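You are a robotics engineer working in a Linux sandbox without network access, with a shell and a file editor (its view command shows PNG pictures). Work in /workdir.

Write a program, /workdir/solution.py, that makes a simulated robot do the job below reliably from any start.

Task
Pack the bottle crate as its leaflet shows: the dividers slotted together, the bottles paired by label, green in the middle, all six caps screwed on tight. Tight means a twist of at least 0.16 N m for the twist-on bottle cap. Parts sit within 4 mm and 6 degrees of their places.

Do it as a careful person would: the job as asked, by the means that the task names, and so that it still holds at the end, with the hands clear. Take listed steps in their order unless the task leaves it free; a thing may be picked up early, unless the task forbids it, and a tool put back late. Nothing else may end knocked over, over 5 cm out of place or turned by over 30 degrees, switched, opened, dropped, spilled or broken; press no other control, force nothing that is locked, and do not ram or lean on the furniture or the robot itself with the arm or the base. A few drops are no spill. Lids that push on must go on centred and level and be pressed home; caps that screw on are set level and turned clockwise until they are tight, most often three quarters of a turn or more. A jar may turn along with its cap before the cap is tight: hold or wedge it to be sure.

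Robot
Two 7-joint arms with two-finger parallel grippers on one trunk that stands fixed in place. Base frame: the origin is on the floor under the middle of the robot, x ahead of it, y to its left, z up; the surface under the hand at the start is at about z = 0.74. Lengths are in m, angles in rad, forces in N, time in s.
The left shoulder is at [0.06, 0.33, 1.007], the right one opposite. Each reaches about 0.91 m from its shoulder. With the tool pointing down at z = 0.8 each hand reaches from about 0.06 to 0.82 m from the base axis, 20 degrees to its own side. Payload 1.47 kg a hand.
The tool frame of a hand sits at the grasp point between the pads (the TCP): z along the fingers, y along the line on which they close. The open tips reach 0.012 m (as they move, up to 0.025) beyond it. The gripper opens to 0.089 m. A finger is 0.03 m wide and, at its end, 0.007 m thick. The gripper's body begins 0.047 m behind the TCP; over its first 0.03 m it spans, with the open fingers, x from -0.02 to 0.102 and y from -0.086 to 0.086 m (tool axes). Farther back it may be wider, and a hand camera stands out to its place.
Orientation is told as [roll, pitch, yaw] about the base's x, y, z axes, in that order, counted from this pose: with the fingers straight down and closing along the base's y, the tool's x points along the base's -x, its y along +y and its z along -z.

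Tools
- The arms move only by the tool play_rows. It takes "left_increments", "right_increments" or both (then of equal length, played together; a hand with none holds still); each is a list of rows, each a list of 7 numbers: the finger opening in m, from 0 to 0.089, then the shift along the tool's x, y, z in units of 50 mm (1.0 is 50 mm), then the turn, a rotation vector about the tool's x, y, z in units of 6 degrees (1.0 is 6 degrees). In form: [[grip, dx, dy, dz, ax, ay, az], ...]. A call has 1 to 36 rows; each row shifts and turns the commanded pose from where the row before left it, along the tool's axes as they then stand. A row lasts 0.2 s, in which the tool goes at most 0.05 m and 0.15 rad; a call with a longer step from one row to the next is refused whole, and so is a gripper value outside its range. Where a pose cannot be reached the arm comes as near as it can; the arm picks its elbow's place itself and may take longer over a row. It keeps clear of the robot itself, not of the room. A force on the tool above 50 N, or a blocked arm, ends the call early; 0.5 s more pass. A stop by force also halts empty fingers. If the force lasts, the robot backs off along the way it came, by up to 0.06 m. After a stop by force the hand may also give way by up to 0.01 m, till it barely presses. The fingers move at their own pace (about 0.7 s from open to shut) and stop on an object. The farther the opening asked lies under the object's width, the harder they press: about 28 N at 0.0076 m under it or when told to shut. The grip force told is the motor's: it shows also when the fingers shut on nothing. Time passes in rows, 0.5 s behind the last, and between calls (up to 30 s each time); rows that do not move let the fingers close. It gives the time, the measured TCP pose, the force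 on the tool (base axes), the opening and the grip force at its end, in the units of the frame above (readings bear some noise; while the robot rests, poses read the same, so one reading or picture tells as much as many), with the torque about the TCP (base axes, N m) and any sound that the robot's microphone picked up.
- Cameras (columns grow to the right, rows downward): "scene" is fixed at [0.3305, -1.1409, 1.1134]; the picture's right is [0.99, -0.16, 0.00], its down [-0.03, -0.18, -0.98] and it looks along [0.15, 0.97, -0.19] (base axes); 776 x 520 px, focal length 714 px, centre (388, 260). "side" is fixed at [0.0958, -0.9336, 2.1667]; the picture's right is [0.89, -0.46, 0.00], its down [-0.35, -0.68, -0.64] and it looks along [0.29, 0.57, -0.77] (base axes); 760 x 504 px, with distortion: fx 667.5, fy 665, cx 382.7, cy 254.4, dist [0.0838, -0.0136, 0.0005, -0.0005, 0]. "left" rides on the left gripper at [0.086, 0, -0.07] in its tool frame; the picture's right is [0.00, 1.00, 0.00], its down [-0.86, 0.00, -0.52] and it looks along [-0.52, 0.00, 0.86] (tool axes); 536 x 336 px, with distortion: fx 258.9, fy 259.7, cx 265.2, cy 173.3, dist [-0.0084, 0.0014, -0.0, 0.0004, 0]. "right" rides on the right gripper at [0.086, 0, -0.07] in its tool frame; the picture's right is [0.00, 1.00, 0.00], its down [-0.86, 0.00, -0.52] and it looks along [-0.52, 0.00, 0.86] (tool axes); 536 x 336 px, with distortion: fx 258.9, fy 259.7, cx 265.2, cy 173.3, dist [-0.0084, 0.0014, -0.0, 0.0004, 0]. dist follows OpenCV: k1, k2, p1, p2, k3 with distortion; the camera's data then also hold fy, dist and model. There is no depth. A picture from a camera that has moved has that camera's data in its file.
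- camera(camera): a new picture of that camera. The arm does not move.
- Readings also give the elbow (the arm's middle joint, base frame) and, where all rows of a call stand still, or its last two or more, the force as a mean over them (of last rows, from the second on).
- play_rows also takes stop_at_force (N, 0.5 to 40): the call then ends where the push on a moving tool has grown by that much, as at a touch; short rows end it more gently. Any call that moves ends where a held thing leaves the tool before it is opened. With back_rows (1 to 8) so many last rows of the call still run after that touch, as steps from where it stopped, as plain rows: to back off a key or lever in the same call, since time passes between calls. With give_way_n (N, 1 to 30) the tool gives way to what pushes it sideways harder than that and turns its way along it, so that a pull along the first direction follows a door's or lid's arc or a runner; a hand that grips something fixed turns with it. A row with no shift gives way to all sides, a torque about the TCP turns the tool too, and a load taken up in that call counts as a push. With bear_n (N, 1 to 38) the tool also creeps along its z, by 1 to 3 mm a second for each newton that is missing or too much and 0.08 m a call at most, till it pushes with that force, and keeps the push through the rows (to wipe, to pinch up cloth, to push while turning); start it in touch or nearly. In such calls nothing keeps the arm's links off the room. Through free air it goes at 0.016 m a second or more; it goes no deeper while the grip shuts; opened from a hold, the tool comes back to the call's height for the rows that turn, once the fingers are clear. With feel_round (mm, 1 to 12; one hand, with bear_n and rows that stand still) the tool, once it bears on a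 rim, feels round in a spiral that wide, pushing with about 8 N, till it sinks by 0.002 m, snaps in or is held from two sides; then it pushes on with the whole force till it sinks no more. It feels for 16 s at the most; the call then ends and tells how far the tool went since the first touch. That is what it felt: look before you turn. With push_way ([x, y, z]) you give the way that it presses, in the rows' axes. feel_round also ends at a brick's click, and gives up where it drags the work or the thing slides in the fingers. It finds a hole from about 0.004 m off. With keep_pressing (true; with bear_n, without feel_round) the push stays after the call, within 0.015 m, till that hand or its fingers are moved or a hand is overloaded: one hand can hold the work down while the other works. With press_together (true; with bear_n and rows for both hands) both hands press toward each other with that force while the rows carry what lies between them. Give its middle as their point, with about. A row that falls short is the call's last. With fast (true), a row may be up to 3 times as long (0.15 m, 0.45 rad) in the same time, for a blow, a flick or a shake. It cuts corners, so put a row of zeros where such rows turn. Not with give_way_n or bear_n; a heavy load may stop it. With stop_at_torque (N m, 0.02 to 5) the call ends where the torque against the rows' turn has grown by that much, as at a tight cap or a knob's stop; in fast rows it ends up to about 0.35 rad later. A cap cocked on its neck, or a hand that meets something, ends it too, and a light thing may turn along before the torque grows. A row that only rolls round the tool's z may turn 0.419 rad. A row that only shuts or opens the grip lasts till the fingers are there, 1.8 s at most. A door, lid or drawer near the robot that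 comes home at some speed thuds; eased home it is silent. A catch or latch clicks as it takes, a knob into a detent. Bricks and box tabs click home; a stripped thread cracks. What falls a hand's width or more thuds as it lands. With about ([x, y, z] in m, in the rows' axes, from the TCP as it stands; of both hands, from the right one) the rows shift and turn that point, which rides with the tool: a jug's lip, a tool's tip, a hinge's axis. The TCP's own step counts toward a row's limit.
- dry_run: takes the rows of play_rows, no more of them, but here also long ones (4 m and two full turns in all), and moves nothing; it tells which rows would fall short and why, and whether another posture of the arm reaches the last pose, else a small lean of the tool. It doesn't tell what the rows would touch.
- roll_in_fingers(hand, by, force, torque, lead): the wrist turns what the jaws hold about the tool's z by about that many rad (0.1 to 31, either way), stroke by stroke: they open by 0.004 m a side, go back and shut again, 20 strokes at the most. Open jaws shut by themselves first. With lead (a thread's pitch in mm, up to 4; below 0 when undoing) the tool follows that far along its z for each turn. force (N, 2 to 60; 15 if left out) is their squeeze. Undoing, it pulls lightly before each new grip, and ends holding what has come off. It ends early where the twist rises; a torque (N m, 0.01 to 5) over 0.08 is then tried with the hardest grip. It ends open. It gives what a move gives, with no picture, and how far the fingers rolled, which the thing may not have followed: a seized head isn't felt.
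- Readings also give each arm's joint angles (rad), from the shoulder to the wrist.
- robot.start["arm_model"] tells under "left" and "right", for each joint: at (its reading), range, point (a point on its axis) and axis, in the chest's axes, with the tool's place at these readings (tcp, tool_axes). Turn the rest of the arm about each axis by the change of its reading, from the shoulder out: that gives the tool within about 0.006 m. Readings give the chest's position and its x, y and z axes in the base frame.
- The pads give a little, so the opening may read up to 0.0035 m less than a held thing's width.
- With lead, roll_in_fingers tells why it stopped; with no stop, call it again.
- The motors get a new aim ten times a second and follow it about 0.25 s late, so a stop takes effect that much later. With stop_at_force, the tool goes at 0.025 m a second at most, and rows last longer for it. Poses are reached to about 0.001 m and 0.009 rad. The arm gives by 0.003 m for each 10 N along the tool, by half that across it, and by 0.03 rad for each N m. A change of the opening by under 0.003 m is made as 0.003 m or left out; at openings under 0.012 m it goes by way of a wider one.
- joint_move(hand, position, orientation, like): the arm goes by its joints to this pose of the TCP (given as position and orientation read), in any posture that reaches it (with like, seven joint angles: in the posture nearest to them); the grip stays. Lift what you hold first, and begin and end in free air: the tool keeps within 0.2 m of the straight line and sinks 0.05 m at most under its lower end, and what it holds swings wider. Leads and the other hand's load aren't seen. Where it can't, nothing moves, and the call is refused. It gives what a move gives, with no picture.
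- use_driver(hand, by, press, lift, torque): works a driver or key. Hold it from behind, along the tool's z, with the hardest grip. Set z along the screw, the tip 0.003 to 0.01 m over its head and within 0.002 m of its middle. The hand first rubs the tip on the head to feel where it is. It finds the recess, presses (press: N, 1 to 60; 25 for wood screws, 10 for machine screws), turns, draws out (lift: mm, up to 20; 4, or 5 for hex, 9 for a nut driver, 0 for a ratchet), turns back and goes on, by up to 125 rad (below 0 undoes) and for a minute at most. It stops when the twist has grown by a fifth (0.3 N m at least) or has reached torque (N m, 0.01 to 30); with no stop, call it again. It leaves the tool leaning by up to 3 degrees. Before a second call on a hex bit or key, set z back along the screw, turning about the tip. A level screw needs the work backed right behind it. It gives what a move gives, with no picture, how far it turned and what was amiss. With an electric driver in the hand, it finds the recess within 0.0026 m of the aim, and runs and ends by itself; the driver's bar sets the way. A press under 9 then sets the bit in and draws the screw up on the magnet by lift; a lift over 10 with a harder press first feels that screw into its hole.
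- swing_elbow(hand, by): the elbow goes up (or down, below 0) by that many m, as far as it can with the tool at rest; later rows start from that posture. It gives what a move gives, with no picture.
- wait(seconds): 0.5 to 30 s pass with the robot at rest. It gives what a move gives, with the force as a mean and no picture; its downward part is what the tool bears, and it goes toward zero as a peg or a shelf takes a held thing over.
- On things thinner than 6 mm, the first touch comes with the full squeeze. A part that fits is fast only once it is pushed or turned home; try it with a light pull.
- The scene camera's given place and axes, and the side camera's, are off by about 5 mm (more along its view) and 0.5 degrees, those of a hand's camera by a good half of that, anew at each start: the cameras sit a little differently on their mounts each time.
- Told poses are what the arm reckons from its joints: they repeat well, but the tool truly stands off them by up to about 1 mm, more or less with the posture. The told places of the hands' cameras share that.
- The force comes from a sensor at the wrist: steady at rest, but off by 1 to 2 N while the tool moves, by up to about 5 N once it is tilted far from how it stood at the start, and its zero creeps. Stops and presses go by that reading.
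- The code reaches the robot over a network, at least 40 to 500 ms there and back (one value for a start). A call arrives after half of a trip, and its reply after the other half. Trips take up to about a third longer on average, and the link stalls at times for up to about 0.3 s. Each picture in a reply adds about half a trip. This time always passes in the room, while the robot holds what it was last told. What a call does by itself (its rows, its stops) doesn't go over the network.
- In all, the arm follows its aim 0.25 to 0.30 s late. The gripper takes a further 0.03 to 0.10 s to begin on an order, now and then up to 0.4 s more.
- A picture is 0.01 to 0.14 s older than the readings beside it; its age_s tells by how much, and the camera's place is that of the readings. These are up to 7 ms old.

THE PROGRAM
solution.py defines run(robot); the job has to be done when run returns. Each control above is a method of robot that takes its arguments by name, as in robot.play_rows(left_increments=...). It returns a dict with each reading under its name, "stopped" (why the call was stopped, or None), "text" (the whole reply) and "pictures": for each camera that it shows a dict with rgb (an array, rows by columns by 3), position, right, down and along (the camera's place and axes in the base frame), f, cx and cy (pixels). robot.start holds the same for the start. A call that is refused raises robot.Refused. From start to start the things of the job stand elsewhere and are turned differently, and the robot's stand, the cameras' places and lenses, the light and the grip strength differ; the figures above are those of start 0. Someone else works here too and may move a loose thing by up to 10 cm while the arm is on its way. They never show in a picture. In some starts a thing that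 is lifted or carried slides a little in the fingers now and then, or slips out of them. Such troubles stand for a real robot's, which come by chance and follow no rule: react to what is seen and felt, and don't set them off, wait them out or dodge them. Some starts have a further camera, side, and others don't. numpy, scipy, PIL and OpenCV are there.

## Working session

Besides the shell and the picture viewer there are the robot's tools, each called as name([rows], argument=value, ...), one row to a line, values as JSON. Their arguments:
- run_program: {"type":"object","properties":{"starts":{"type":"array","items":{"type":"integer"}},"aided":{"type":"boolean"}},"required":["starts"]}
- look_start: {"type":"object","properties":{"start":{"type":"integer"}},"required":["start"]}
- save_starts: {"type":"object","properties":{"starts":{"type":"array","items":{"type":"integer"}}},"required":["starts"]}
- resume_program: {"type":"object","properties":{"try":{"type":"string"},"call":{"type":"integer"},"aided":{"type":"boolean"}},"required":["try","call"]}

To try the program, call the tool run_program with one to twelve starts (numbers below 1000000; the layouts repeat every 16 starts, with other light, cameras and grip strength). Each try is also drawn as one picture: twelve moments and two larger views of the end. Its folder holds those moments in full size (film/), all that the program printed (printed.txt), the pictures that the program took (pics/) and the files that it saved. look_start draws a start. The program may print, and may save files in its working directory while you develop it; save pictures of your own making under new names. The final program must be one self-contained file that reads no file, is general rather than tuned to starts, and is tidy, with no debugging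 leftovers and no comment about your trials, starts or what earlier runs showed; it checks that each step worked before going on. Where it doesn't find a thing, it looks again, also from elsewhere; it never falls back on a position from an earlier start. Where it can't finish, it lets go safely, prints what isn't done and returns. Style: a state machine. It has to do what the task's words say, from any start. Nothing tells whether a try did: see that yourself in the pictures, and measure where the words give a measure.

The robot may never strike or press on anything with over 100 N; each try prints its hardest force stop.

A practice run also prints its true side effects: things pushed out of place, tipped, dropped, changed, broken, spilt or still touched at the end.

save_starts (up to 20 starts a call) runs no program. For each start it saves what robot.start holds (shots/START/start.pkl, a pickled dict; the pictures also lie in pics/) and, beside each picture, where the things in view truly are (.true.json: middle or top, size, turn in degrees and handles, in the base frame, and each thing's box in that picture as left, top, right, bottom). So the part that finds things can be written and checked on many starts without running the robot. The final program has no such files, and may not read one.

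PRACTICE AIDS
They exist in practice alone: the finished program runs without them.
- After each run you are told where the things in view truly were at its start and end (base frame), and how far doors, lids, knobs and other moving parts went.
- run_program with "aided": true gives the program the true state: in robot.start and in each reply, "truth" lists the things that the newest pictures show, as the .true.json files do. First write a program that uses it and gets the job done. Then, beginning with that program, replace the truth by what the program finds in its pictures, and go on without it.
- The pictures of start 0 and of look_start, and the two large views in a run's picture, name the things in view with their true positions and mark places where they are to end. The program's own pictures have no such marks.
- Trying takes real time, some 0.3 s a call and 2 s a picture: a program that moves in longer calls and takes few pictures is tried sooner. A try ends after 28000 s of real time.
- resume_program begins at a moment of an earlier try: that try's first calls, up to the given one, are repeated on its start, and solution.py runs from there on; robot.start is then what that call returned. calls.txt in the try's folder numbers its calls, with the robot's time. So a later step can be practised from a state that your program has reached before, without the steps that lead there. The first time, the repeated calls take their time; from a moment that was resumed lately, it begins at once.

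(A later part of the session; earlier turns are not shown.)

```bash
cd /workdir && cat p_vision.py
```

```text
# ------------------------------------------------------------------ pictures

# Middle hue, half width of the hue (degrees) and least saturation.
COLOURS = {"wood": (27, 11, 0.27), "light wood": (30, 11, 0.27), "gold": (47, 10, 0.42), "red": (2, 14, 0.35),
           "green": (135, 35, 0.28), "blue": (222, 22, 0.36), "vivid": (0, 200, 0.27)}


class View:
    """A picture of a hand camera, rid of its colour cast.  A cast that is not yet known is read off the grey table."""

    def __init__(self, picture, frame, opening, load, mount, cast):
        self.picture, self.frame, self.load = picture, frame, load
        rgb = cv2.GaussianBlur(np.asarray(picture["rgb"], np.float32), (0, 0), 0.9)
        self.remount(mount)
        self.blind = np.zeros(rgb.shape[:2], np.float32)
        fingers = [side * finger for finger in finger_parts(opening) for side in ([1, 1, 1], [1, -1, 1])]
        self.blind = self.cover([finger @ frame[1].T + frame[0] for finger in fingers])
        self.cast = self.table_colour(rgb) if cast is None else cast
        self.rgb = rgb / self.cast * np.float32(110 / max(rgb.mean(), 1))
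        self.masks = {}

    def table_colour(self, rgb):
        pixels = self.project(lattice(np.arange(0.42, 0.8, 0.01), np.arange(-0.3, 0.4, 0.01), [TABLE]))[None]
        colours = sample(rgb, pixels)[sample(self.blind, pixels, 1.0) < 0.5] + 1
        return np.median(colours / colours.mean(1, keepdims=True), 0)

    def remount(self, mount):
        """Apply a correction of the camera's place and turn, given in the tool's axes."""
        picture, tool = self.picture, self.frame[1]
        self.place = picture["position"] + tool @ mount[:3]
        self.axes = Rotation.from_rotvec(tool @ mount[3:]).as_matrix() @ np.transpose(
            [picture["right"], picture["down"], picture["along"]])

    def project(self, points):
        picture = self.picture
        seen_from = (points - self.place) @ self.axes
        x, y = np.moveaxis(np.clip(seen_from[..., :2] / np.maximum(seen_from[..., 2:], 0.01), -3, 3), -1, 0)
        k1, k2, p1, p2 = picture["dist"][:4] if picture.get("dist") is not None else (0, 0, 0, 0)
        r2 = np.minimum(x * x + y * y, 2)
        gain = 1 + k1 * r2 + k2 * r2 ** 2
        x, y = x * gain + 2 * p1 * x * y + p2 * (r2 + 2 * x * x), y * gain + 2 * p2 * x * y + p1 * (r2 + 2 * y * y)
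        return np.stack([x * picture["f"] + picture["cx"], y * picture.get("fy", picture["f"]) + picture["cy"]], -1)

    def mask(self, colour):
        """From 0 to 1, how well each pixel has the colour."""
        if colour not in self.masks:
            hue, saturation, value = cv2.split(cv2.cvtColor(self.rgb, cv2.COLOR_RGB2HSV))
            middle, half, least = COLOURS[colour]
            self.masks[colour] = (np.clip((half - np.abs(wrap(hue - middle, 360))) / 6 + 0.5, 0, 1)
                                  * np.clip((saturation * value / (value + 5) - least) / 0.16 + 0.5, 0, 1))
            if colour == "light wood":
                self.masks[colour] *= np.clip(value / 110 - 0.6, 0, 1)
        return self.masks[colour]

    def cover(self, parts):
        """1 on and around the fingers and these convex parts, else 0."""
        image = self.blind.copy()
        for part in parts:
            hull = cv2.convexHull(np.int32(np.round(self.project(part))))
            cv2.fillConvexPoly(image, hull, 1)
            cv2.polylines(image, [hull], True, 1, 5)
        return image


def sample(image, pixels, outside=0.0):
    return cv2.remap(image, np.float32(pixels), None, cv2.INTER_LINEAR, borderValue=outside)


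class Eyes:
    """The hand cameras, with the corrections of their mounts and colours."""

    def __init__(self, robot):
        self.robot = robot
        self.mounts, self.casts = {}, {}

    def view(self, arm):
        picture = self.robot.camera(camera=arm.name)["pictures"][arm.name]
        load = [in_hand(arm.frame())(arm.hold, part) for part in parts_of(arm.load)] if arm.load else []
        view = View(picture, arm.frame(), float(arm.reading("grip_width")), load,
                    self.mounts.get(arm.name, np.zeros(6)), self.casts.get(arm.name))
        self.casts[arm.name] = view.cast
        return view


# ------------------------------------------------------------------ shapes and their outlines

@dataclass
class Shape:
    """Convex parts of one colour, in a frame at the middle of the thing's base."""
    parts: list
    colour: str
    mouth: bool = False
    label: bool = False


def box(half, low, high, x=0.0):
    return lattice([x - half[0], x + half[0]], [-half[1], half[1]], [low, high])


def circle(radius, height, count=40):
    return np.c_[radius * heading(np.arange(count) * 2 * np.pi / count).T, np.full(count, height)]


CRATE = Shape([box(CRATE_HALF, 0, RIM - TABLE)], "wood")
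CRATE_FLOOR = lattice(np.linspace(-1, 1, 11), np.linspace(-1, 1, 9), [0]) * [*CRATE_HALF, 0]
CAP = Shape([np.vstack([circle(CAP_R, 0), circle(CAP_R, CAP_H - 0.0012), circle(CAP_R - 0.0012, CAP_H)])], "gold")
MOUTH = Shape([], "vivid", mouth=True)
BOTTLE_PARTS = [np.vstack([circle(BOTTLE_R, 0), circle(BOTTLE_R, BODY_H), circle(NECK_R, NECK_H)]),
                np.vstack([circle(NECK_R, NECK_H), circle(NECK_R, BOTTLE_H)])]


def shape_of(kind):
    if kind == "cap":
        return CAP
    if kind in DIVIDERS:
        return Shape([box((DIVIDERS[kind] / 2, DIVIDER_T / 2), 0, DIVIDER_H)], "wood")
    return Shape([np.vstack([circle(BOTTLE_R, h) for h in LABEL_H])], kind, mouth=True, label=True)


def parts_of(kind):
    return BOTTLE_PARTS if kind in LABELS.values() else shape_of(kind).parts


def rack_shape(racked):
    dividers = [box((DIVIDER_T / 2, DIVIDERS[RACK_SLOTS[slot]] / 2), WALL, WALL + DIVIDER_H, slot * RACK_PITCH)
                for slot in racked]
    return Shape([box(RACK_HALF, 0, WALL), *dividers], "wood")


def standing(base):
    """Maps a shape's points to the base frame, for a place (x, y) or (x, y, yaw) at this height."""
    return lambda place, points: placed(np.append(place, 0), points) + [0, 0, base]


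def lying(values, points):
    """Maps a cap's points to the base frame, for its place, base and tilt."""
    middle = np.array([0, 0, CAP_H / 2])
    return Rotation.from_rotvec([*values[3:], 0]).apply(points - middle) + middle + values[:3]


def toppled(values, points):
    """Maps a dropped divider's points to the base frame, for its place."""
    return Rotation.from_euler("ZYX", values[3:]).apply(np.subtract(points, [0, 0, DIVIDER_H / 2])) + values[:3]


def in_hand(frame):
    """Maps a shape's points to the base frame, for a hold."""
    return lambda hold, points: (points - [hold[0], 0, hold[1]]) @ tool_axes(0, hold[2]) @ frame[1].T + frame[0]


def scenery(world, *but):
    """The convex parts of all that is known to stand about; but may name "crate", "rack" and loose things."""
    things = [(t.xy, t.base, parts_of(t.kind)) for t in world.loose if t not in but]
    if "rack" not in but and world.rack is not None:
        things.append((world.rack, TABLE, rack_shape(world.racked).parts))
    if "crate" not in but and world.crate is not None:
        things.append((world.crate, TABLE, CRATE.parts))
    things += [(world.middle(cell), FLOOR, BOTTLE_PARTS) for cell in CELLS if world.stage[cell] >= Stage.BOTTLE]
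    things += [(world.middle(cell), CAP_BASE, CAP.parts) for cell in CELLS if world.stage[cell] >= Stage.CAPPED]
    dropped = [] if world.dropped is None else [toppled(world.dropped, *parts_of(world.next_divider()))]
    return dropped + [standing(base)(place, part) for place, base, parts in things for part in parts]


def across(tangents):
    normals = tangents[:, ::-1] * [1, -1]
    return normals / np.maximum(np.linalg.norm(normals, axis=1, keepdims=True), 1e-9)


def outline(view, shape, put):
    """Points on the lines that a shape shows, their outward normals in the picture, and which are on a mouth."""
    groups = []
    pixels = [np.float32(view.project(put(part))) for part in shape.parts]
    corners = [cv2.convexHull(p, returnPoints=False)[:, 0] for p in pixels]
    for index, (part, p, first) in enumerate(zip(shape.parts, pixels, corners)):
        second = np.roll(first, -1)
        ends = np.r_[0, np.cumsum(np.linalg.norm(p[second] - p[first], axis=1))]
        along = np.interp(np.arange(1, ends[-1] - 1e-3, 3), ends, np.arange(len(ends)))
        side, share = along.astype(int), (along % 1)[:, None]
        points = part[first[side]] * (1 - share) + part[second[side]] * share
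        normals = across(p[second[side]] - p[first[side]]) * np.sign(cv2.contourArea(p[first], True))
        beyond = view.project(put(points)) + 3 * normals
        free = np.ones(len(points), bool)
        for other in set(range(len(pixels))) - {index}:
            hull = pixels[other][corners[other]]
            free &= np.array([cv2.pointPolygonTest(hull, tuple(b), False) < 0 for b in beyond], bool)
        if shape.label:
            eye = view.place - put(np.zeros(3))
            free &= points[:, 2] < LABEL_H[1] - 0.001
            free &= dist(eye, (0, 0)) > 0.045
        groups.append((points[free], normals[free], False))
    rings = (shape.label, BOTTLE_R, LABEL_H[1], False), (shape.mouth, MOUTH_R, BOTTLE_H, True)
    for wanted, radius, height, is_mouth in rings:
        if wanted:
            points = circle(radius, height, 72)
            there = put(points)
            p = view.project(there)
            normals = across(np.roll(p, -1, 0) - np.roll(p, 1, 0))
            facing = np.sum((there - there.mean(0)) * (view.place - there), 1) / radius
            shown = is_mouth | (facing > 0.08 * np.linalg.norm(view.place - there, axis=1))
            groups.append((points[shown], normals[shown], is_mouth))
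    return (np.vstack([g[0] for g in groups]), np.vstack([g[1] for g in groups]),
            np.concatenate([np.full(len(g[0]), g[2]) for g in groups]))


def evidence(view, shape, put, hidden, reach):
    """For the visible points of an outline: how much each half pixel along the normal looks like that line."""
    points, normals, on_mouth = outline(view, shape, put)
    pixels = view.project(put(points))
    if len(points):
        shown = sample(hidden, pixels[:, None] + [[-4], [4]] * normals[:, None], 1.0).max(1) < 0.5
        points, normals, on_mouth, pixels = points[shown], normals[shown], on_mouth[shown], pixels[shown]
    if not len(points):
        return points, normals, np.zeros((0, 4 * reach + 1))
    line = pixels[:, None] + np.arange(-2 * reach - 11, 2 * reach + 12)[:, None] / 2 * normals[:, None]
    rgb, inside = sample(view.rgb, line), sample(view.mask(shape.colour), line)
    known = sample(hidden, line, 1.0) < 0.5

    def shifted(values, by):
        return values[:, 11 + by:values.shape[1] - 11 + by]

    step = np.linalg.norm(shifted(rgb, 1) - shifted(rgb, -1), axis=2)
    step *= np.clip(2 * (np.maximum(shifted(inside, -4), shifted(inside, -7)) - shifted(inside, 7)), 0, 1)
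    pale = rgb[..., 2] + 0.5 * (rgb[..., 1] - rgb[..., 0])
    lip = min(LIP * view.picture["f"] / np.linalg.norm(put(points[-1]) - view.place), 7)
    pale = cv2.blur(pale, (int(lip / 2) * 2 + 1, 1))
    rises = [shifted(pale, 0) - shifted(pale, side * int(lip + 3.5)) for side in (-1, 1)]
    ridge = np.maximum(sum(rises) / 2, 0) * np.clip(np.minimum(*rises) / 4 + 0.5, 0, 1)
    return points, normals, np.where(on_mouth[:, None], ridge, step) * (shifted(known, 4) & shifted(known, -4))


def slopes(function, values):
    """The derivatives of an array-valued function by each of its arguments, along a new last axis."""
    base = function(values)
    return np.stack([(function(values + 1e-5 * unit) - base) / 1e-5 for unit in np.eye(len(values))], -1)


def measure(views, shape, put, values, hidden, reach):
    """The evidence of all views, and how many pixels each point moves along its normal with each value."""
    strengths, moves = [], []
    for view, covered in zip(views, hidden):
        points, normals, strength = evidence(view, shape, lambda p: put(values, p), covered, reach)
        strengths.append(strength)
        moves.append(slopes(lambda v: np.sum(view.project(put(v, points)) * normals, 1), values))
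    return np.vstack(strengths), np.vstack(moves)


def peaks(strength):
    """Offset in pixels, and weight, of the best line near the middle of each profile."""
    offsets = (np.arange(strength.shape[1]) - strength.shape[1] // 2) / 2
    left, middle, right = strength[:, :-2], strength[:, 1:-1], strength[:, 2:]
    merit = middle * (middle >= left) * (middle > right) / (1 + (offsets[1:-1] / 2) ** 2)
    pick = np.arange(len(strength)), merit.argmax(1)
    bend = np.maximum(2 * middle[pick] - left[pick] - right[pick], 1e-6)
    fine = np.clip((right[pick] - left[pick]) / bend / 4, -0.25, 0.25)
    return offsets[1:-1][pick[1]] + fine, (merit[pick] > 0) * middle[pick] ** 2 / (middle[pick] ** 2 + 9)


def solve(moves, offsets, weights, lag, spread, tolerance):
    """One robust least-squares step, drawn back toward the first guess (lag away, known to spread)."""
    prior, change = np.diag(1 / np.square(spread)), np.zeros(len(lag))
    for _ in range(4):
        kept = weights / (1 + ((offsets - moves @ change) / tolerance) ** 2) ** 2
        normal = moves.T @ (kept[:, None] * moves) + prior
        change = np.linalg.solve(normal, moves.T @ (kept * offsets) - prior @ lag)
    return change, np.sqrt(np.diag(np.linalg.inv(normal)))


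@dataclass
class Fit:
    """The values found, the share of the outline that the pictures bear out, and each value's uncertainty."""
    values: np.ndarray
    support: float
    doubt: np.ndarray

    def require(self, support, what):
        if self.support < support or self.doubt[:2].max() > 0.002:
            raise Trouble(f"the {what} is not seen")
        return self.values


def fit(views, shape, put, guess, spread, others=(), held=False):
    """Find the values near the guess for which the shape's outline lies on the lines in the views."""
    hidden = [view.blind if held else view.cover([*others, *view.load]) for view in views]
    values, spread = np.array(guess, float), np.array(spread)
    moves = measure(views, shape, put, values, hidden, 1)[1]
    if len(moves) < 15:
        return Fit(values, 0.0, spread)
    widths = np.percentile(np.abs(moves), 90, axis=0) * spread
    reach = int(min(np.linalg.norm(widths), 60)) + 2
    strength, moves = measure(views, shape, put, values, hidden, reach)
    crests = (strength >= cv2.dilate(strength, np.ones((1, 5)))) * strength / (strength + 5)
    votes = cv2.GaussianBlur(np.pad(crests, ((0, 0), (8, 8))), (15, 1), 2.2)
    finest = 14 if len(values) < 5 else 1
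    tries = lattice(*(np.linspace(-s, s, 2 * int(min(w / 1.5, finest)) + 3) for s, w in zip(spread, widths)))
    rows = np.arange(0, len(moves), 1 + len(moves) // 300)
    columns = np.clip(np.float32(2 * tries) @ np.float32(moves[rows].T) + 2 * reach + 8.5, 0, votes.shape[1] - 1)
    score = votes[rows, columns.astype(np.int32)].sum(1)
    values += tries[np.argmax(score * (1 - 0.03 * np.sum((tries / spread) ** 2, 1)))]
    for tolerance in (3, 2, 1.5, 1.5):
        strength, moves = measure(views, shape, put, values, hidden, 3)
        offsets, weights = peaks(strength)
        change, doubt = solve(moves, offsets, weights, values - guess, spread / 2, tolerance)
        values += change
    return Fit(values, np.sum((weights > 0.5) & (np.abs(offsets - moves @ change) < 1.2)) / (len(moves) + 5), doubt)


# ------------------------------------------------------------------ finding things

def candidates(views, colour, solids, heights, yaws, count, others=()):
    """Rough places of a thing: its cross-sections are matched against maps of its colour at their heights."""
    step = 0.004
    axes = np.arange(0.16, 1.12, step), np.arange(-0.64, 0.76, step)
    ground = lattice(*axes).reshape(len(axes[0]), len(axes[1]), 2)
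    total, watchers = np.zeros((2, len(heights), *ground.shape[:2]), np.float32)
    for view in views:
        shown = 1 - view.cover([*others, *view.load])
        for layer, z in enumerate(heights):
            pixels = view.project(np.dstack([ground, np.full(ground.shape[:2], z)]))
            total[layer] += sample(view.mask(colour) * shown, pixels)
            watchers[layer] += sample(shown, pixels)
    maps = total / (watchers + 0.3)
    half = int((max(np.hypot(s[0], s[1]) + np.hypot(s[3], s[4]) + s[5] for s in solids) + 0.024) / step)
    patch = lattice(*[np.arange(-half, half + 1) * step] * 2, [0]).reshape(2 * half + 1, -1, 3)
    scores = np.zeros((len(yaws), *ground.shape[:2]))
    for score, yaw in zip(scores, yaws):
        for plan, z in zip(maps, heights):
            gap = gaps(within((0, 0, yaw), patch), [solid for solid in solids if solid[-1] > z])
            inner, outer = gap <= 0, (gap > 0.008) & (gap < 0.024)
            score += cv2.filter2D(plan, -1, np.float32(inner / inner.sum() - outer / outer.sum()))
    best, found = scores.max(0), []
    for _ in range(count):
        at = np.unravel_index(best.argmax(), best.shape)
        if best[at] < 0.04 * len(heights):
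            break
        found.append(np.array([*ground[at], yaws[scores[:, at[0], at[1]].argmax()]]))
        best[np.linalg.norm(ground - ground[at], axis=2) < 0.03] = 0
    return found


def fit_crate(views, world, spread=(0.014, 0.014, 0.08)):
    return fit(views, CRATE, standing(TABLE), world.crate, spread, scenery(world, "crate"))


def fit_rack(views, world):
    shape = rack_shape(world.racked)
    return fit(views, shape, standing(TABLE), world.rack, (0.015, 0.015, 0.12), scenery(world, "rack"))


def fit_thing(views, world, thing, spread):
    if thing.flat():
        others = scenery(world, thing) if thing.kind == "cap" else ()
        return fit(views, shape_of(thing.kind), standing(TABLE), thing.xy, (spread, spread), others)
    return fit(views, CAP, lambda xy, points: lying([*xy, thing.base, *thing.tilt], points),
               thing.xy, (spread, spread), scenery(world, thing, "rack"))


def fit_fallen(views, world, cap):
    """The place, base and tilt of a cap that may lie in any way."""
    tilts = [angle * heading(k * np.pi / 4) for angle, count in ((0, 1), (0.6, 8), (1.4, 4)) for k in range(count)]
    spread, others = (0.008, 0.008, 0.008, 0.3, 0.3), scenery(world, cap, "rack")
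    return max((fit(views, CAP, lying, [*cap.xy, cap.base, *tilt], spread, others) for tilt in tilts),
               key=lambda one: one.support)


def fit_top(views, world, cell, stage):
    """The mouth, or the cap, of the bottle in a cell."""
    shape, base = (CAP, CAP_BASE) if stage >= Stage.CAPPED else (MOUTH, FLOOR)
    return fit(views, shape, standing(base), world.middle(cell), (0.008, 0.008))


def fit_hold(view, frame, kind, hold):
    return fit([view], shape_of(kind), in_hand(frame), hold, (0.008, 0.008, 0.12), held=True)


def upturned(view, hold):
    """Whether a held cap shows its open side: a bright far rim above a shaded inner wall."""
    inner, rim = (in_hand(view.frame)(hold, circle(radius, CAP_H)[np.arange(-6, 7)]) for radius in (0.016, 0.018))
    brightness = np.log(sample(view.rgb, view.project(np.stack([inner, rim])))[..., :2].mean(2) + 3)
    return np.median(brightness[1] - brightness[0]) > 0.26


def best_of(fits, support, count=1):
    """The places of the best supported fits that lie apart."""
    places = []
    for one in sorted(fits, key=lambda f: -f.support):
        if one.support > support and all(dist(one.values, place) > 0.035 for place in places):
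            places.append(one.values)
    return places[:count]


def find_crate(views, world, support):
    yaws = np.radians(np.arange(-90, 90, 6))
    colour = "wood" if max(world.stage.values()) == Stage.EMPTY else "vivid"
    guesses = candidates(views, colour, [block((0, 0, 0), CRATE_HALF, RIM)], [TABLE, RIM - 0.001], yaws, 6)
    fits = [fit_crate(views, replace(world, crate=guess)) for guess in guesses]
    return next(iter(best_of(fits, support)), None)


def find_rack(views, world, yaws):
    """The rack's place, with a yaw within an eighth of a turn of one of these."""
    guesses = candidates(views, "wood", [block((0, 0, 0), RACK_HALF, RIM)], [FLOOR],
                         yaws[0] + np.radians(np.arange(-45, 45, 6)), 3, scenery(world))
    fits = [fit_rack(views, replace(world, rack=guess + [0, 0, yaw - yaws[0]])) for guess in guesses for yaw in yaws]
    return next(iter(best_of(fits, 0.5)), None)


def cap_candidates(views, base, count, others):
    return candidates(views, "gold", [post((0, 0), CAP_R, RIM)], [base + CAP_H / 2], [0], count, others)


def find_loose(views, world, kind, count):
    """Up to count caps, or bottles of one colour, that stand on the table clear of all that is known."""
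    if kind == "cap":
        guesses = cap_candidates(views, TABLE, count + 3, scenery(world))
    else:
        guesses = candidates(views, kind, [post((0, 0), BOTTLE_R, RIM)], TABLE + np.array([0.03, 0.05, 0.07]), [0], 10)
    fits = [fit_thing(views, world, Thing(kind, guess[:2]), 0.008 if kind == "cap" else 0.024) for guess in guesses]
    fits = [one for one in fits if gaps(np.append(one.values, 0), world.solids()) > 0.012]
    return [Thing(kind, xy) for xy in best_of(fits, 0.48 if kind == "cap" else 0.35, count)]


def find_fallen(views, world):
    """A list of the most likely cap that lies tilted or on top of something, if there is one.

    Its base is taken a little low, as a bright open rim draws the fit upward.
    """
    guesses = [Thing("cap", guess[:2], base) for base in (TABLE + 0.008, TABLE + 0.022)
               for guess in cap_candidates(views, base, 2, scenery(world, "rack"))]
    fits = [fit_fallen(sorted(views, key=lambda view: dist(view.place, cap.xy))[:5], world, cap) for cap in guesses]
    return [Thing("cap", values[:2], max(values[2] - 0.003, TABLE), tuple(values[3:]))
            for values in best_of([one for one in fits if -0.003 < one.values[2] - TABLE < 0.04], 0.58)]


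def slit_contrast(views, kind, values):
    """How clearly a dropped divider shows slits where it should have them, if it lies at this place."""
    slits, low = ((-CELL / 2, CELL / 2), 0.6) if kind == "long divider" else ((0,), 0.1)
    lines = [lattice(np.add(slits, aside), [0], DIVIDER_H * np.linspace(low, low + 0.3, 5))
             for aside in np.linspace(-0.009, 0.009, 13)]
    contrasts = []
    for view in views:
        profile = sample(view.rgb, view.project(np.stack([toppled(values, line) for line in lines])))[..., 0]
        contrasts.append(np.median(1 - (profile[4:-4].min(0) + 1) / (profile[[0, -1]].min(0) + 1)))
    return np.percentile(contrasts, 70)


def fit_dropped(views, world, guess):
    others = scenery(replace(world, dropped=None, loose=[]), "rack")
    board = Shape(parts_of(world.next_divider()), "light wood")
    return fit(views, board, toppled, guess, (0.008, 0.008, 0.008, 0.1, 0.2, 0.3), others)


def find_dropped(views, world):
    """The place of the next divider if it lies, leans or stands anywhere but in a slot of the rack, else None."""
    kind, found = world.next_divider(), []
    slots = np.array([[*world.slot(slot)[:2], FLOOR + DIVIDER_H / 2] for slot in RACK_SLOTS])
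    for height, half, slants in (0.006, 0.025, (0, 0.6)), (0.022, 0.025, (0, 0.6)), (0.042, 0.01, (0, 1.0, 1.5)):
        for x, y, yaw in candidates(views, "light wood", [block((0, 0, 0), (DIVIDERS[kind] / 2, half), RIM)],
                                    [TABLE + height], np.radians(np.arange(0, 180, 6)), 6, scenery(world, "rack")):
            near = sorted(views, key=lambda view: dist(view.place, (x, y)))[:4]
            fits = [fit_dropped(near, world, [x, y, TABLE + height, yaw, 0, np.pi / 2 + slant])
                    for slant in np.union1d(slants, np.negative(slants))]
            one = fit_dropped(near, world, max(fits, key=lambda one: one.support).values)
            if one.support < 0.42 or np.linalg.norm(slots - one.values[:3], axis=1).min() < 0.009:
                continue
            for values in (one.values, one.values * [1, 1, 1, 1, -1, -1] + [0, 0, 0, np.pi, 0, np.pi]):
                if (contrast := slit_contrast(near, kind, values)) > 0.13:
                    found.append(Fit(values, one.support + contrast, one.doubt))
    return next(iter(best_of(found, 0.75)), None)


def fit_mount(views, crate):
    """The correction of a camera's mount that makes its views of the crate agree.  They are left corrected."""
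    put, matches = standing(TABLE), []

    def floating(values, points):
        return standing(TABLE + values[3])(values[:3], points)

    for view in views:
        own = fit([view], CRATE, floating, [*crate, 0], (0.018, 0.018, 0.05, 0.006))
        if own.support > 0.55:
            points, normals, strength = evidence(view, CRATE, lambda p: floating(own.values, p), view.blind, 3)
            offsets, weights = peaks(strength)
            lines = np.sum(view.project(floating(own.values, points)) * normals, 1) + offsets
            matches.append((view, points, normals, lines, weights))
    if len(matches) < 5:
        raise Trouble("the crate is not seen from all round")

    def misses(values):
        """Values: the crate's place, the mount, and by how many pixels outlines look too large."""
        for view in views:
            view.remount(values[3:9])
        return np.concatenate([np.sum(view.project(put(values[:3], points)) * normals, 1) + values[9] - lines
                               for view, points, normals, lines, _ in matches])

    guess = np.r_[crate, np.zeros(7)]
    spread = np.r_[0.01, 0.01, 0.1, [0.003] * 3, [0.005] * 3, 0.5]
    values, weights = guess.copy(), np.concatenate([match[-1] for match in matches])
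    for tolerance in (30, 3, 1.5, 1):
        values += solve(slopes(misses, values), -misses(values), weights, values - guess, spread, tolerance)[0]
    if np.average(np.abs(misses(values)) < 1.2, weights=weights) < 0.8:
        raise Trouble("the pictures of the crate do not agree")
    return values[3:9]
```

```bash
cd /workdir && cat p_core.py; cat p_dev.py prep_div.py
```

```text
"""Pack a bottle crate as its leaflet shows: dividers, red, green and blue pair, caps.

The empty crate is set lengthwise where both hands reach every cell.  The right hand fits
the dividers and the caps, the left hand the bottles.  Each cap is tightened from above
while the other hand holds its bottle from the side.  All places come from the hand cameras.
"""
from collections import Counter
from contextlib import suppress
from dataclasses import dataclass, field, replace
from enum import Enum, IntEnum, auto
from itertools import product

import cv2
import numpy as np
from scipy.spatial.transform import Rotation

# The things, in m and N.
TABLE = 0.74
CRATE_HALF = np.array([0.101, 0.0695])
WALL = 0.008
FLOOR = TABLE + WALL
RIM = TABLE + 0.075
CELL = 0.063
DIVIDERS = {"long divider": 0.184, "short divider": 0.121}
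DIVIDER_H, DIVIDER_T = 0.062, 0.003
RACK_HALF = np.array([0.062, 0.06])
RACK_PITCH, RACK_POSTS = 0.042, 0.047
RACK_SLOTS = {1: "long divider", 0: "short divider", -1: "short divider"}
BOTTLE_R, NECK_R, MOUTH_R, LIP = 0.027, 0.0165, 0.0152, 0.0025
LABEL_H = (0.016, 0.091)
BOTTLE_H, NECK_H, BODY_H = 0.148, 0.123, 0.094
CAP_R, CAP_H = 0.02, 0.016
CAP_BASE = FLOOR + 0.1355

# The leaflet's plan, in the crate's frame and in the leaflet's order.
SEATS = [(0.0, 0.0, 0.0), (CELL / 2, 0.0, np.pi / 2), (-CELL / 2, 0.0, np.pi / 2)]
LABELS = {1: "red", 0: "green", -1: "blue"}
CELLS = [(column, row) for column in LABELS for row in (-1, 1)]

# The robot.
OPEN = 0.089
WRIST_REACH, WRIST_BACK, WRIST_ASIDE = 0.638, 0.247, 0.076
WRIST_ROLL, EASY_ROLL = 2.82, 1.7
CAMERA_TILT = 0.545
REST_POSTURE = [-0.2, 0.1, 0.0, 1.65, 0.0, 1.45, -0.9]
SIDE_POSTURE = [-0.4, 0.3, 0.0, 2.0, 1.3, 1.8, -2.4]
TRAVEL_Z = 0.95
SINK_STEP = 0.016
MARGIN = 0.004
TOOL_DOWN = np.diag([-1.0, 1.0, -1.0])
TIGHT_TWIST = 0.26


class Trouble(Exception):
    """A step did not work as it should."""


# ------------------------------------------------------------------ geometry

def heading(angle):
    return np.array([np.cos(angle), np.sin(angle)])


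def wrap(angle, period=2 * np.pi):
    return (angle + period / 2) % period - period / 2


def dist(a, b):
    return float(np.hypot(a[0] - b[0], a[1] - b[1]))


def placed(place, points):
    """Base coordinates of points (2D or 3D) given in the frame of place = (x, y, yaw)."""
    out = np.array(points, float)
    c, s = heading(place[2])
    out[..., :2] = out[..., :2] @ np.array([[c, s], [-s, c]]) + place[:2]
    return out


def within(place, points):
    """The reverse of placed."""
    out = np.array(points, float)
    c, s = heading(place[2])
    out[..., :2] = (out[..., :2] - place[:2]) @ np.array([[c, -s], [s, c]])
    return out


def raised(pose, height):
    return np.add(pose, [0, 0, height, 0, 0])


def backed(pose, distance):
    """The pose shifted level toward its yaw, which is where the hand leans with a pitch above 0."""
    return np.add(pose, [*(distance * heading(pose[3])), 0, 0, 0])


def lattice(*axes):
    return np.stack(np.meshgrid(*axes, indexing="ij"), -1).reshape(-1, len(axes))


def tool_axes(yaw, pitch, roll=0.0):
    return Rotation.from_euler("xyz", [roll, pitch, yaw]).as_matrix() @ TOOL_DOWN


def block(place, half, top):
    """A solid that stands on the table: x, y, yaw, half sizes, corner radius, top."""
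    return (*place, *half, 0.0, top)


def post(xy, radius, top):
    return (xy[0], xy[1], 0.0, 0.0, 0.0, radius, top)


def gaps(points, solids):
    """Distance from each point to the nearest solid; below 0 inside one."""
    out = np.full(points.shape[:-1], 1.0)
    for *place, half_x, half_y, radius, top in solids:
        over = np.abs(within(place, points[..., :2])) - [half_x, half_y]
        flat = np.linalg.norm(np.maximum(over, 0), axis=-1) + np.minimum(over.max(-1), 0) - radius
        out = np.minimum(out, np.maximum(flat, points[..., 2] - top))
    return out


def tip_reach(opening):
    return 0.025 - 0.013 * (max(opening, 0) / OPEN) ** 2.5


def finger_parts(opening):
    """One finger and its links, in the tool's frame, as convex pieces."""
    tip = tip_reach(opening)
    backs = [0, 0.017, 0.034, 0.038, 0.042, 0.049, 0.056, 0.063, 0.07]
    levels = [lattice([-0.016, 0, 0.016], [opening / 2, opening / 2 + thick], [tip - back])
              for back, thick in zip(backs, np.interp(backs, [0, 0.034, 0.042, 0.07], [0.008, 0.009, 0.02, 0.042]))]
    return [np.vstack(pair) for pair in zip(levels, levels[1:])]


def hand_points(pose, opening):
    """Points on the fingers, their links, the gripper's body and its cameras."""
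    parts = [lattice([-0.038, 0, 0.038], np.linspace(-0.052, 0.052, 5), [-0.075, -0.11, -0.15]),
             lattice([0.065, 0.085, 0.105], [-0.022, 0, 0.022], [-0.05, -0.09]),
             lattice([-0.072, -0.05], [-0.022, 0, 0.022], [-0.1, -0.14])]
    parts += [side * piece for piece in finger_parts(opening) for side in ([1, 1, 1], [1, -1, 1])]
    return np.vstack(parts) @ tool_axes(*pose[3:]).T + pose[:3]


# ------------------------------------------------------------------ what is known

class Stage(IntEnum):
    EMPTY = 0
    BOTTLE = 1
    CAPPED = 2
    TIGHT = 3


def name_of(kind):
    return f"{kind} bottle" if kind in LABELS.values() else kind


@dataclass(eq=False)
class Thing:
    """A loose cap, or a loose bottle named by its label's colour.

    A cap that has fallen may lie raised, and tilted about its middle by a level rotation vector.
    """
    kind: str
    xy: np.ndarray
    base: float = TABLE
    tilt: tuple = (0.0, 0.0)

    def flat(self):
        return self.base == TABLE and not any(self.tilt)

    def on_edge(self):
        return np.hypot(*self.tilt) > 1

    def solid(self):
        radius, height = (CAP_R, CAP_H) if self.kind == "cap" else (BOTTLE_R, BOTTLE_H)
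        return post(self.xy, radius, self.base + height + radius * np.sin(np.hypot(*self.tilt)))


@dataclass
class World:
    """Where things stand and how far the job has come.

    A place is (x, y, yaw); that of a dropped divider is its middle, yaw, pitch and roll (0 when upright).
    The extent is the hull of where things first stood, so it lies on the table.
    """
    crate: np.ndarray = None
    rack: np.ndarray = None
    dropped: np.ndarray = None
    extent: np.ndarray = None
    racked: list = field(default_factory=lambda: list(RACK_SLOTS))
    fitted: int = 0
    loose: list = field(default_factory=list)
    stage: dict = field(default_factory=lambda: dict.fromkeys(CELLS, Stage.EMPTY))

    def middle(self, cell, crate=None):
        return placed(self.crate if crate is None else crate, [cell[0] * CELL, cell[1] * CELL / 2])

    def seat(self, index):
        return np.array([*placed(self.crate, SEATS[index][:2]), self.crate[2] + SEATS[index][2]])

    def slot(self, slot):
        return np.array([*placed(self.rack, [slot * RACK_PITCH, 0]), self.rack[2] + np.pi / 2])

    def next_divider(self):
        return list(RACK_SLOTS.values())[self.fitted]

    def cells(self, *stages):
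        return [cell for cell in CELLS if self.stage[cell] in stages]

    def next_cell(self):
        return min(CELLS, key=self.stage.get)

    def needs(self, cell):
        """The loose things that a cell still lacks, in their order."""
        return [LABELS[cell[0]], "cap"][self.stage[cell]:]

    def nearest(self, kind, xy):
        """The loose things of a kind, the nearest to xy first."""
        return sorted((thing for thing in self.loose if thing.kind == kind), key=lambda thing: dist(thing.xy, xy))

    def progress(self):
        return self.fitted + sum(self.stage.values())

    def crate_solids(self):
        solids = [block(self.crate, CRATE_HALF, RIM)]
        for cell in self.cells(Stage.BOTTLE, Stage.CAPPED, Stage.TIGHT):
            solids += [post(self.middle(cell), BOTTLE_R, FLOOR + (BODY_H + NECK_H) / 2),
                       post(self.middle(cell), CAP_R, CAP_BASE + CAP_H)]
        return solids

    def rack_solids(self):
        """The rack's plate, which fingertips may graze, its posts and its dividers."""
        solids = [block(self.rack, RACK_HALF, FLOOR - MARGIN)]
        solids += [block((*placed(self.slot(slot), [end, 0]), self.rack[2]), (0.009, 0.008), FLOOR + 0.02)
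                   for slot in RACK_SLOTS for end in (-RACK_POSTS, RACK_POSTS)]
        return solids + [block(self.slot(slot), (DIVIDERS[RACK_SLOTS[slot]] / 2, DIVIDER_T), FLOOR + DIVIDER_H)
                         for slot in self.racked]

    def solids(self, but=None):
        return self.crate_solids() + self.rack_solids() + [t.solid() for t in self.loose if t is not but]


# ------------------------------------------------------------------ arms

class Arm:
    """One arm, with the kind of thing that it carries and its hold on that.

    A pose is (x, y, z, yaw, pitch); yaw counts on past a half turn.  A hold is the pose that the
    tool has while the thing stands upright at the origin, with yaw and y left out: (x, z, pitch).
    """

    def __init__(self, robot, name):
        self.robot, self.name = robot, name
        self.side = 1 if name == "left" else -1
        self.reply = robot.start
        self.shoulder = np.add(robot.start["chest position"], [0.06, 0.33 * self.side, 0])
        self.rest = np.array([0.55, 0.42 * self.side, 1.08, 0.75 * np.pi * self.side, 0])
        self.opening = OPEN
        self.load = self.hold = None
        self.aim = self.frame()
        self.pose = np.array([*self.aim[0], 0, 0])

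    def reading(self, key):
        return np.array(self.reply[f"{self.name}_{key}"], float)

    def frame(self):
        """The measured place and axes of the tool."""
        roll, pitch, yaw = self.reading("orientation")
        return self.reading("position"), tool_axes(yaw, pitch, roll)

    def bearing(self, xy):
        return np.arctan2(xy[1] - self.shoulder[1], xy[0] - self.shoulder[0])

    def easy_yaw(self, xy):
        """The yaw in the middle of the wrist's range over xy."""
        return self.bearing(xy) + self.side * np.pi

    def yaw_range(self, xy):
        return self.easy_yaw(xy) + np.array([-WRIST_ROLL, WRIST_ROLL])

    def yaws(self, xy, yaw, period=2 * np.pi):
        """Those of yaw + k * period that the wrist allows over xy, the nearest first."""
        low, high = self.yaw_range(xy)
        allowed = np.arange(low + (yaw - low) % period, high, period)
        return sorted(allowed, key=lambda a: abs(a - self.pose[3]))

    def spare(self, pose):
        """How much farther the arm could stretch at this pose."""
        axis = tool_axes(*pose[3:])[:, 2]
        offset = np.asarray(pose[:3]) - WRIST_BACK * axis - self.shoulder
        along = offset @ axis
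        return WRIST_REACH - np.hypot(along, np.linalg.norm(offset - along * axis) - WRIST_ASIDE)

    def in_reach(self, pose):
        """The pose, drawn toward the shoulder as far as needed."""
        pose = np.array(pose, float)
        for _ in range(4):
            pose[:2] += min(self.spare(pose), 0) * heading(self.bearing(pose))
        return pose

    def rate(self, pose, opening, solids):
        """How good a pose is: below 0 out of reach or in a thing, higher with more room and less turning."""
        room = gaps(hand_points(pose, opening), solids).min() - MARGIN
        if self.spare(pose) < 0 or room < 0:
            return min(self.spare(pose), room)
        strain = max(abs(pose[3] - self.easy_yaw(pose)) - EASY_ROLL, 0)
        return 1 + min(room, 0.02) - 0.001 * abs(pose[3] - self.pose[3]) - 0.02 * strain

    def play(self, rows, **options):
        rows = [[float(v) for v in (self.opening, *row)] for row in rows]
        for first in range(0, len(rows), 36):
            self.reply = self.robot.play_rows(**{f"{self.name}_increments": rows[first:first + 36]}, **options)
            if self.reply["stopped"]:
                break
        return self.reply["stopped"]

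    def adopt(self):
        """Take the measured pose for the commanded one."""
        self.aim = self.frame()
        place, axes = self.aim
        level = axes[:, 1] if axes[2, 2] < -0.3 else np.cross(axes[:, 2], [0, 0, 1])
        yaw = self.pose[3] + wrap(np.arctan2(-level[0], level[1]) - self.pose[3])
        pitch = np.arctan2(-axes[:2, 2] @ heading(yaw), -axes[2, 2])
        self.pose = np.array([*place, yaw, pitch])

    def error(self):
        place, axes = self.frame()
        return np.linalg.norm(place - self.aim[0]), Rotation.from_matrix(axes.T @ self.aim[1]).magnitude()

    def unroll(self):
        """The rows that bring the fingers' closing line back to the level."""
        axes = tool_axes(*self.pose[3:])
        turn = Rotation.from_matrix(self.aim[1].T @ axes).as_rotvec()
        count = int(np.linalg.norm(turn) / 0.12 + 0.87)
        if count:
            self.aim = self.aim[0], axes
        return [[0, 0, 0, *(turn / count / np.radians(6))] for _ in range(count)]

    def move(self, *poses, step=0.04, touch=None):
        """Go through the poses.  With touch (N), stop at a contact and tell whether there was one."""
        rows = self.unroll()
        for goal in map(self.in_reach, poses):
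            start, change = self.pose, goal - self.pose
            only_rolls = np.abs(np.delete(change, 3)).max() < 1e-9 and np.allclose(self.aim[1], tool_axes(*start[3:]))
            count = max(np.linalg.norm(change[:3]) / step, -change[2] / SINK_STEP,
                        np.hypot(*change[3:]) / (0.4 if only_rolls else 0.13), 1)
            for pose in np.linspace(start, goal, int(np.ceil(count)) + 1)[1:]:
                place, axes = self.in_reach(pose)[:3], tool_axes(*pose[3:])
                turn = Rotation.from_matrix(self.aim[1].T @ axes).as_rotvec()
                rows.append([*((place - self.aim[0]) @ self.aim[1] / 0.05), *(turn / np.radians(6))])
                self.aim = place, axes
            self.pose = goal
        stopped = self.play(rows, **({"stop_at_force": touch} if touch else {}))
        shift, turn = self.error()
        if touch and stopped and "as was asked" in stopped:
            way = change[:3] / max(np.linalg.norm(change[:3]), 1e-9)
            self.pose[:3] += way * (way @ (self.frame()[0] - self.pose[:3]))
            self.aim = self.pose[:3].copy(), self.aim[1]
            return True
        if stopped or shift > 0.008 or turn > 0.06:
            self.adopt()
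            raise Trouble(stopped or f"the {self.name} hand fell short by {shift:.3f} m and {turn:.2f} rad")
        return False

    def blocked(self, pose, force):
        """Creep to a pose; tell whether something stops the hand on its way, and again at a second go."""
        return all(self.move(pose, step=0.005, touch=force) for _ in range(2))

    def land(self, pose, force, step=0.005):
        """Creep down to a pose and slowly on; return how far from its height the hand is stopped, if at all."""
        touched = self.move(*(raised(pose, -depth) for depth in np.linspace(0, 0.01, 6)), step=step, touch=force)
        return abs(self.pose[2] - pose[2]) if touched else np.inf

    def at(self, xy=None, z=None, yaw=None, pitch=None):
        """The commanded pose with some of its parts replaced."""
        new = [*((None, None) if xy is None else xy[:2]), z, yaw, pitch]
        return np.array([old if value is None else value for old, value in zip(self.pose, new)])

    def travel(self, pose, step=0.04):
        """Go up, across with the hand and its load above the bottles, and down."""
        hang = self.hold[1] if self.load else 0.1 * np.sin(self.pose[4]) ** 2
        height = TRAVEL_Z + max(hang - 0.035, 0)
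        over = np.array(pose, float)
        over[2] = max(over[2], height)
        way = [self.at(z=height)] if self.pose[2] < height - 0.002 else []
        self.move(*way, over, *([pose] if over[2] > pose[2] else []), step=step)

    def settle(self, pose):
        """Go to a nearby pose in free air and take out what error remains."""
        self.move(pose, step=0.02)
        for _ in range(2):
            shift, turn = self.error()
            if shift < 0.0009 and turn < 0.008:
                break
            self.aim = self.frame()
            self.move(pose)

    def roll(self, angle, step, **options):
        """Turn clockwise about the tool's axis; tell why it stopped early, if it did."""
        count = int(np.ceil(abs(angle) / step))
        yaw = self.pose[3]
        stopped = self.play([[0, 0, 0, 0, 0, angle / count / np.radians(6)]] * count, **options)
        self.pose[3] = yaw - angle / 2
        self.adopt()
        return stopped

    def jaws(self, opening):
        self.opening = opening
        if self.play([[0] * 6]):
            self.adopt()
        return float(self.reading("grip_width"))

    def twist(self):
        """The torque about the vertical on the resting tool."""
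        if self.play([[0] * 6] * 3):
            self.adopt()
        return self.reading("torque")[2]

    def has_bottle(self):
        return self.load in LABELS.values()

    def lean(self, pitch):
        """That pitch, unless a bottle has to be kept upright."""
        return self.hold[2] if self.has_bottle() else pitch

    def sideways(self):
        return self.pose[4] > 1.25

    def strained(self, winding=1.3):
        """Whether the upper arm has wound farther round than that, or the wrist has flipped."""
        angles = self.reading("joint angles")
        return abs(angles[2]) > winding or angles[5] < 0

    def swing(self, pose, posture):
        """Go to a pose by the joints."""
        self.reply = self.robot.joint_move(hand=self.name, position=[float(v) for v in pose[:3]],
                                           orientation=[0.0, float(pose[4]), float(pose[3])], like=posture)
        self.pose = np.array(pose, float)
        self.adopt()
        if self.reply["stopped"]:
            raise Trouble(self.reply["stopped"])

    def park(self):
        """Get out of the other hand's way and, if the load allows that swing, into an easy posture."""
        if np.linalg.norm(self.pose[:3] - self.rest[:3]) > 0.01:
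            try:
                self.travel([*self.rest[:3], np.clip(self.pose[3], *self.yaw_range(self.rest)), self.lean(0)])
            except Trouble:
                if self.has_bottle() or self.pose[2] < TRAVEL_Z + 0.03:
                    raise
            if not self.has_bottle():
                with suppress(self.robot.Refused):
                    self.swing(self.rest, REST_POSTURE)

    def face_inward(self):
        """Point the fingers level, toward the other hand."""
        self.park()
        self.swing([0.52, 0.33 * self.side, 1.05, np.pi / 2 * self.side, np.pi / 2], SIDE_POSTURE)


# ---- development logging
import pickle, inspect, copy, time
class Spy:
    def __init__(s,robot):
        s.r=robot; s.start=robot.start; s.Refused=robot.Refused; s.n=0; s.last=robot.start; s.job=None; s.log=[]; s.t0=time.time()
    def chain(s): return [f.function for f in inspect.stack(0)[2:] if f.function not in('run','_run_module_as_main','_run_code','<module>','<lambda>','<listcomp>','play','view','main','call')][:5][::-1]
    def camera(s,camera):
        r=s.r.camera(camera=camera); s.n+=1; j=s.job; w=j.world
        p=dict(r['pictures'][camera]); p.pop('rgb')
        s.log.append(dict(n=s.n,cam=camera,chain=s.chain(),pic=p,truth=r.get('truth'),read={k:v for k,v in s.last.items() if k not in('pictures','text','truth','arm_model')},
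            world=dict(crate=w.crate,rack=w.rack,racked=list(w.racked),fitted=w.fitted,loose=[(t.kind,t.xy) for t in w.loose],stage={k:int(v) for k,v in w.stage.items()}),
            carried=j.left.load or j.right.load,loads={a.name:(a.load,a.hold) for a in j.arms},mounts=dict(j.eyes.mounts)))
        pickle.dump(s.log,open('views.pkl','wb'))
        extra=''
        if r.get('truth') and s.last[camera+'_grasp_force']>5:
            P,R=getattr(j,camera).frame()
            t=min(r['truth'],key=lambda t:np.linalg.norm(t['centre']-P)); extra=f"held? {t['name']} {np.round((t['centre']-P)@R*1000,1)} tilt {t['tilt']}"
        print(s.n,'PIC',camera,'/'.join(s.chain()),extra)
        return r
    def __getattr__(s,name):
        def call(**k):
            s.n+=1; r=getattr(s.r,name)(**k); s.last=r
            h=k.get('hand') or ('left' if 'left_increments' in k else 'right')
            txt=' | '.join(l for l in r['text'].split('\n') if not l.startswith(('left_','right_','chest','clock')) and 'joints allow' not in l)
            txt=txt.replace("the force on the tool changed by as much as was asked; the commanded pose now lies on the row's line, as far along as the tool got",'TOUCH')
            print(s.n,'%.0f'%r['clock'],'/'.join(s.chain()),h[0].upper(),r[h+'_position'],np.round(np.degrees(r[h+'_orientation'])).astype(int).tolist(),'F',r[h+'_ft_force'],'T',r[h+'_torque'],'w',r[h+'_grip_width'],r[h+'_grasp_force'],'q',np.round(r[h+'_joint angles'],1).tolist(),txt[:260])
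            return r
        return call
def _truth_err(j,spy,values):
    T=spy.log[-1]['truth']
    if not T or values[0]<0.2: return ''
    t=min(T,key=lambda t:dist(t['centre'],values)); return f"{t['name']} err {np.round((values[:2]-t['centre'][:2])*1e3,1)}"
def run(robot):
    _req=Fit.require
    def req(s,support,what):
        print('   FIT',what,np.round(s.values,4),'sup %.2f doubt %.2f'%(s.support,s.doubt[:2].max()*1e3),_truth_err(spy.job,spy,s.values)); return _req(s,support,what)
    Fit.require=req
    spy=Spy(robot); spy.job=Job(spy)
    if 'PREP' in globals(): PREP(spy.job)
    spy.job.run()
    print(' '*2200+'troubles',dict(spy.job.troubles),'calls',spy.n,'pics',len(spy.log),'clock',spy.last['clock'],'real %.0f'%(time.time()-spy.t0))

def PREP(j):
    fd=j.fit_divider; done=[]
    def fit_divider():
        w=j.world; a=j.right
        if w.fitted in done or not a.load: return fd()
        done.append(w.fitted); rng=np.random.default_rng(int(w.crate[0]*1e7)+w.fitted)
        kind=int(rng.integers(2)); print('DROP kind',kind)
        if kind==0:
            p=a.at(z=rng.uniform(.86,.98)); p[:2]+=rng.uniform(-.012,.012,2); a.move(raised(a.pose,.01),p)
        else:
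            s=rng.uniform(.05,.55); p=a.at(a.pose[:2]+s*(np.array([.52,0])-a.pose[:2]),.985); p[3]=np.clip(p[3]+rng.uniform(-.9,.9),*a.yaw_range(p)); a.travel(p)
        a.jaws(.03); a.load=None; a.adopt()
        return State.RECOVER
    j.fit_divider=fit_divider
    d=j.decide
    def decide():
        w=j.world
        if w.fitted<3 and j.setbacks()>=4 and not j.carrier(): print('SKIP_DIVIDERS: yes'); w.fitted=3; w.dropped=None
        s=d()
        return State.GIVE_UP if s is State.TIGHTEN_CAP or j.setbacks()>4 or s is State.TAKE_BOTTLE and not CAPS else s
    j.decide=decide
    st=j.see_top; seen=[]
    def see_top(views,cell):
        xy=st(views,cell)
        if j.right.load=='cap' and cell not in seen:
            seen.append(cell); rng=np.random.default_rng(int(xy[0]*1e7)); o=rng.choice([-1,1])*rng.uniform(.0015,.0055); print('OFFSET %.1f'%(o*1e3))
            return xy+o*heading(j.right.pose[3]+(np.pi/2 if len(seen)==3 else 0))
        return xy
    j.see_top=see_top
    if not hasattr(j,'see_level'):
        def see_level(arm,view):
            j.eyes.view(arm); t=min(j.robot.log[-1]['truth'],key=lambda t:np.linalg.norm(t['centre']-arm.frame()[0]))
            if t['tilt']>12: raise Trouble('cocked %d'%t['tilt'])
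        j.see_level=see_level
    lc=j.leave_in_cell
    def after_roll(arm,cell,stage):
        if stage==Stage.CAPPED: j.eyes.view(arm)
        return lc(arm,cell,stage)
    j.leave_in_cell=after_roll
CAPS=True
```

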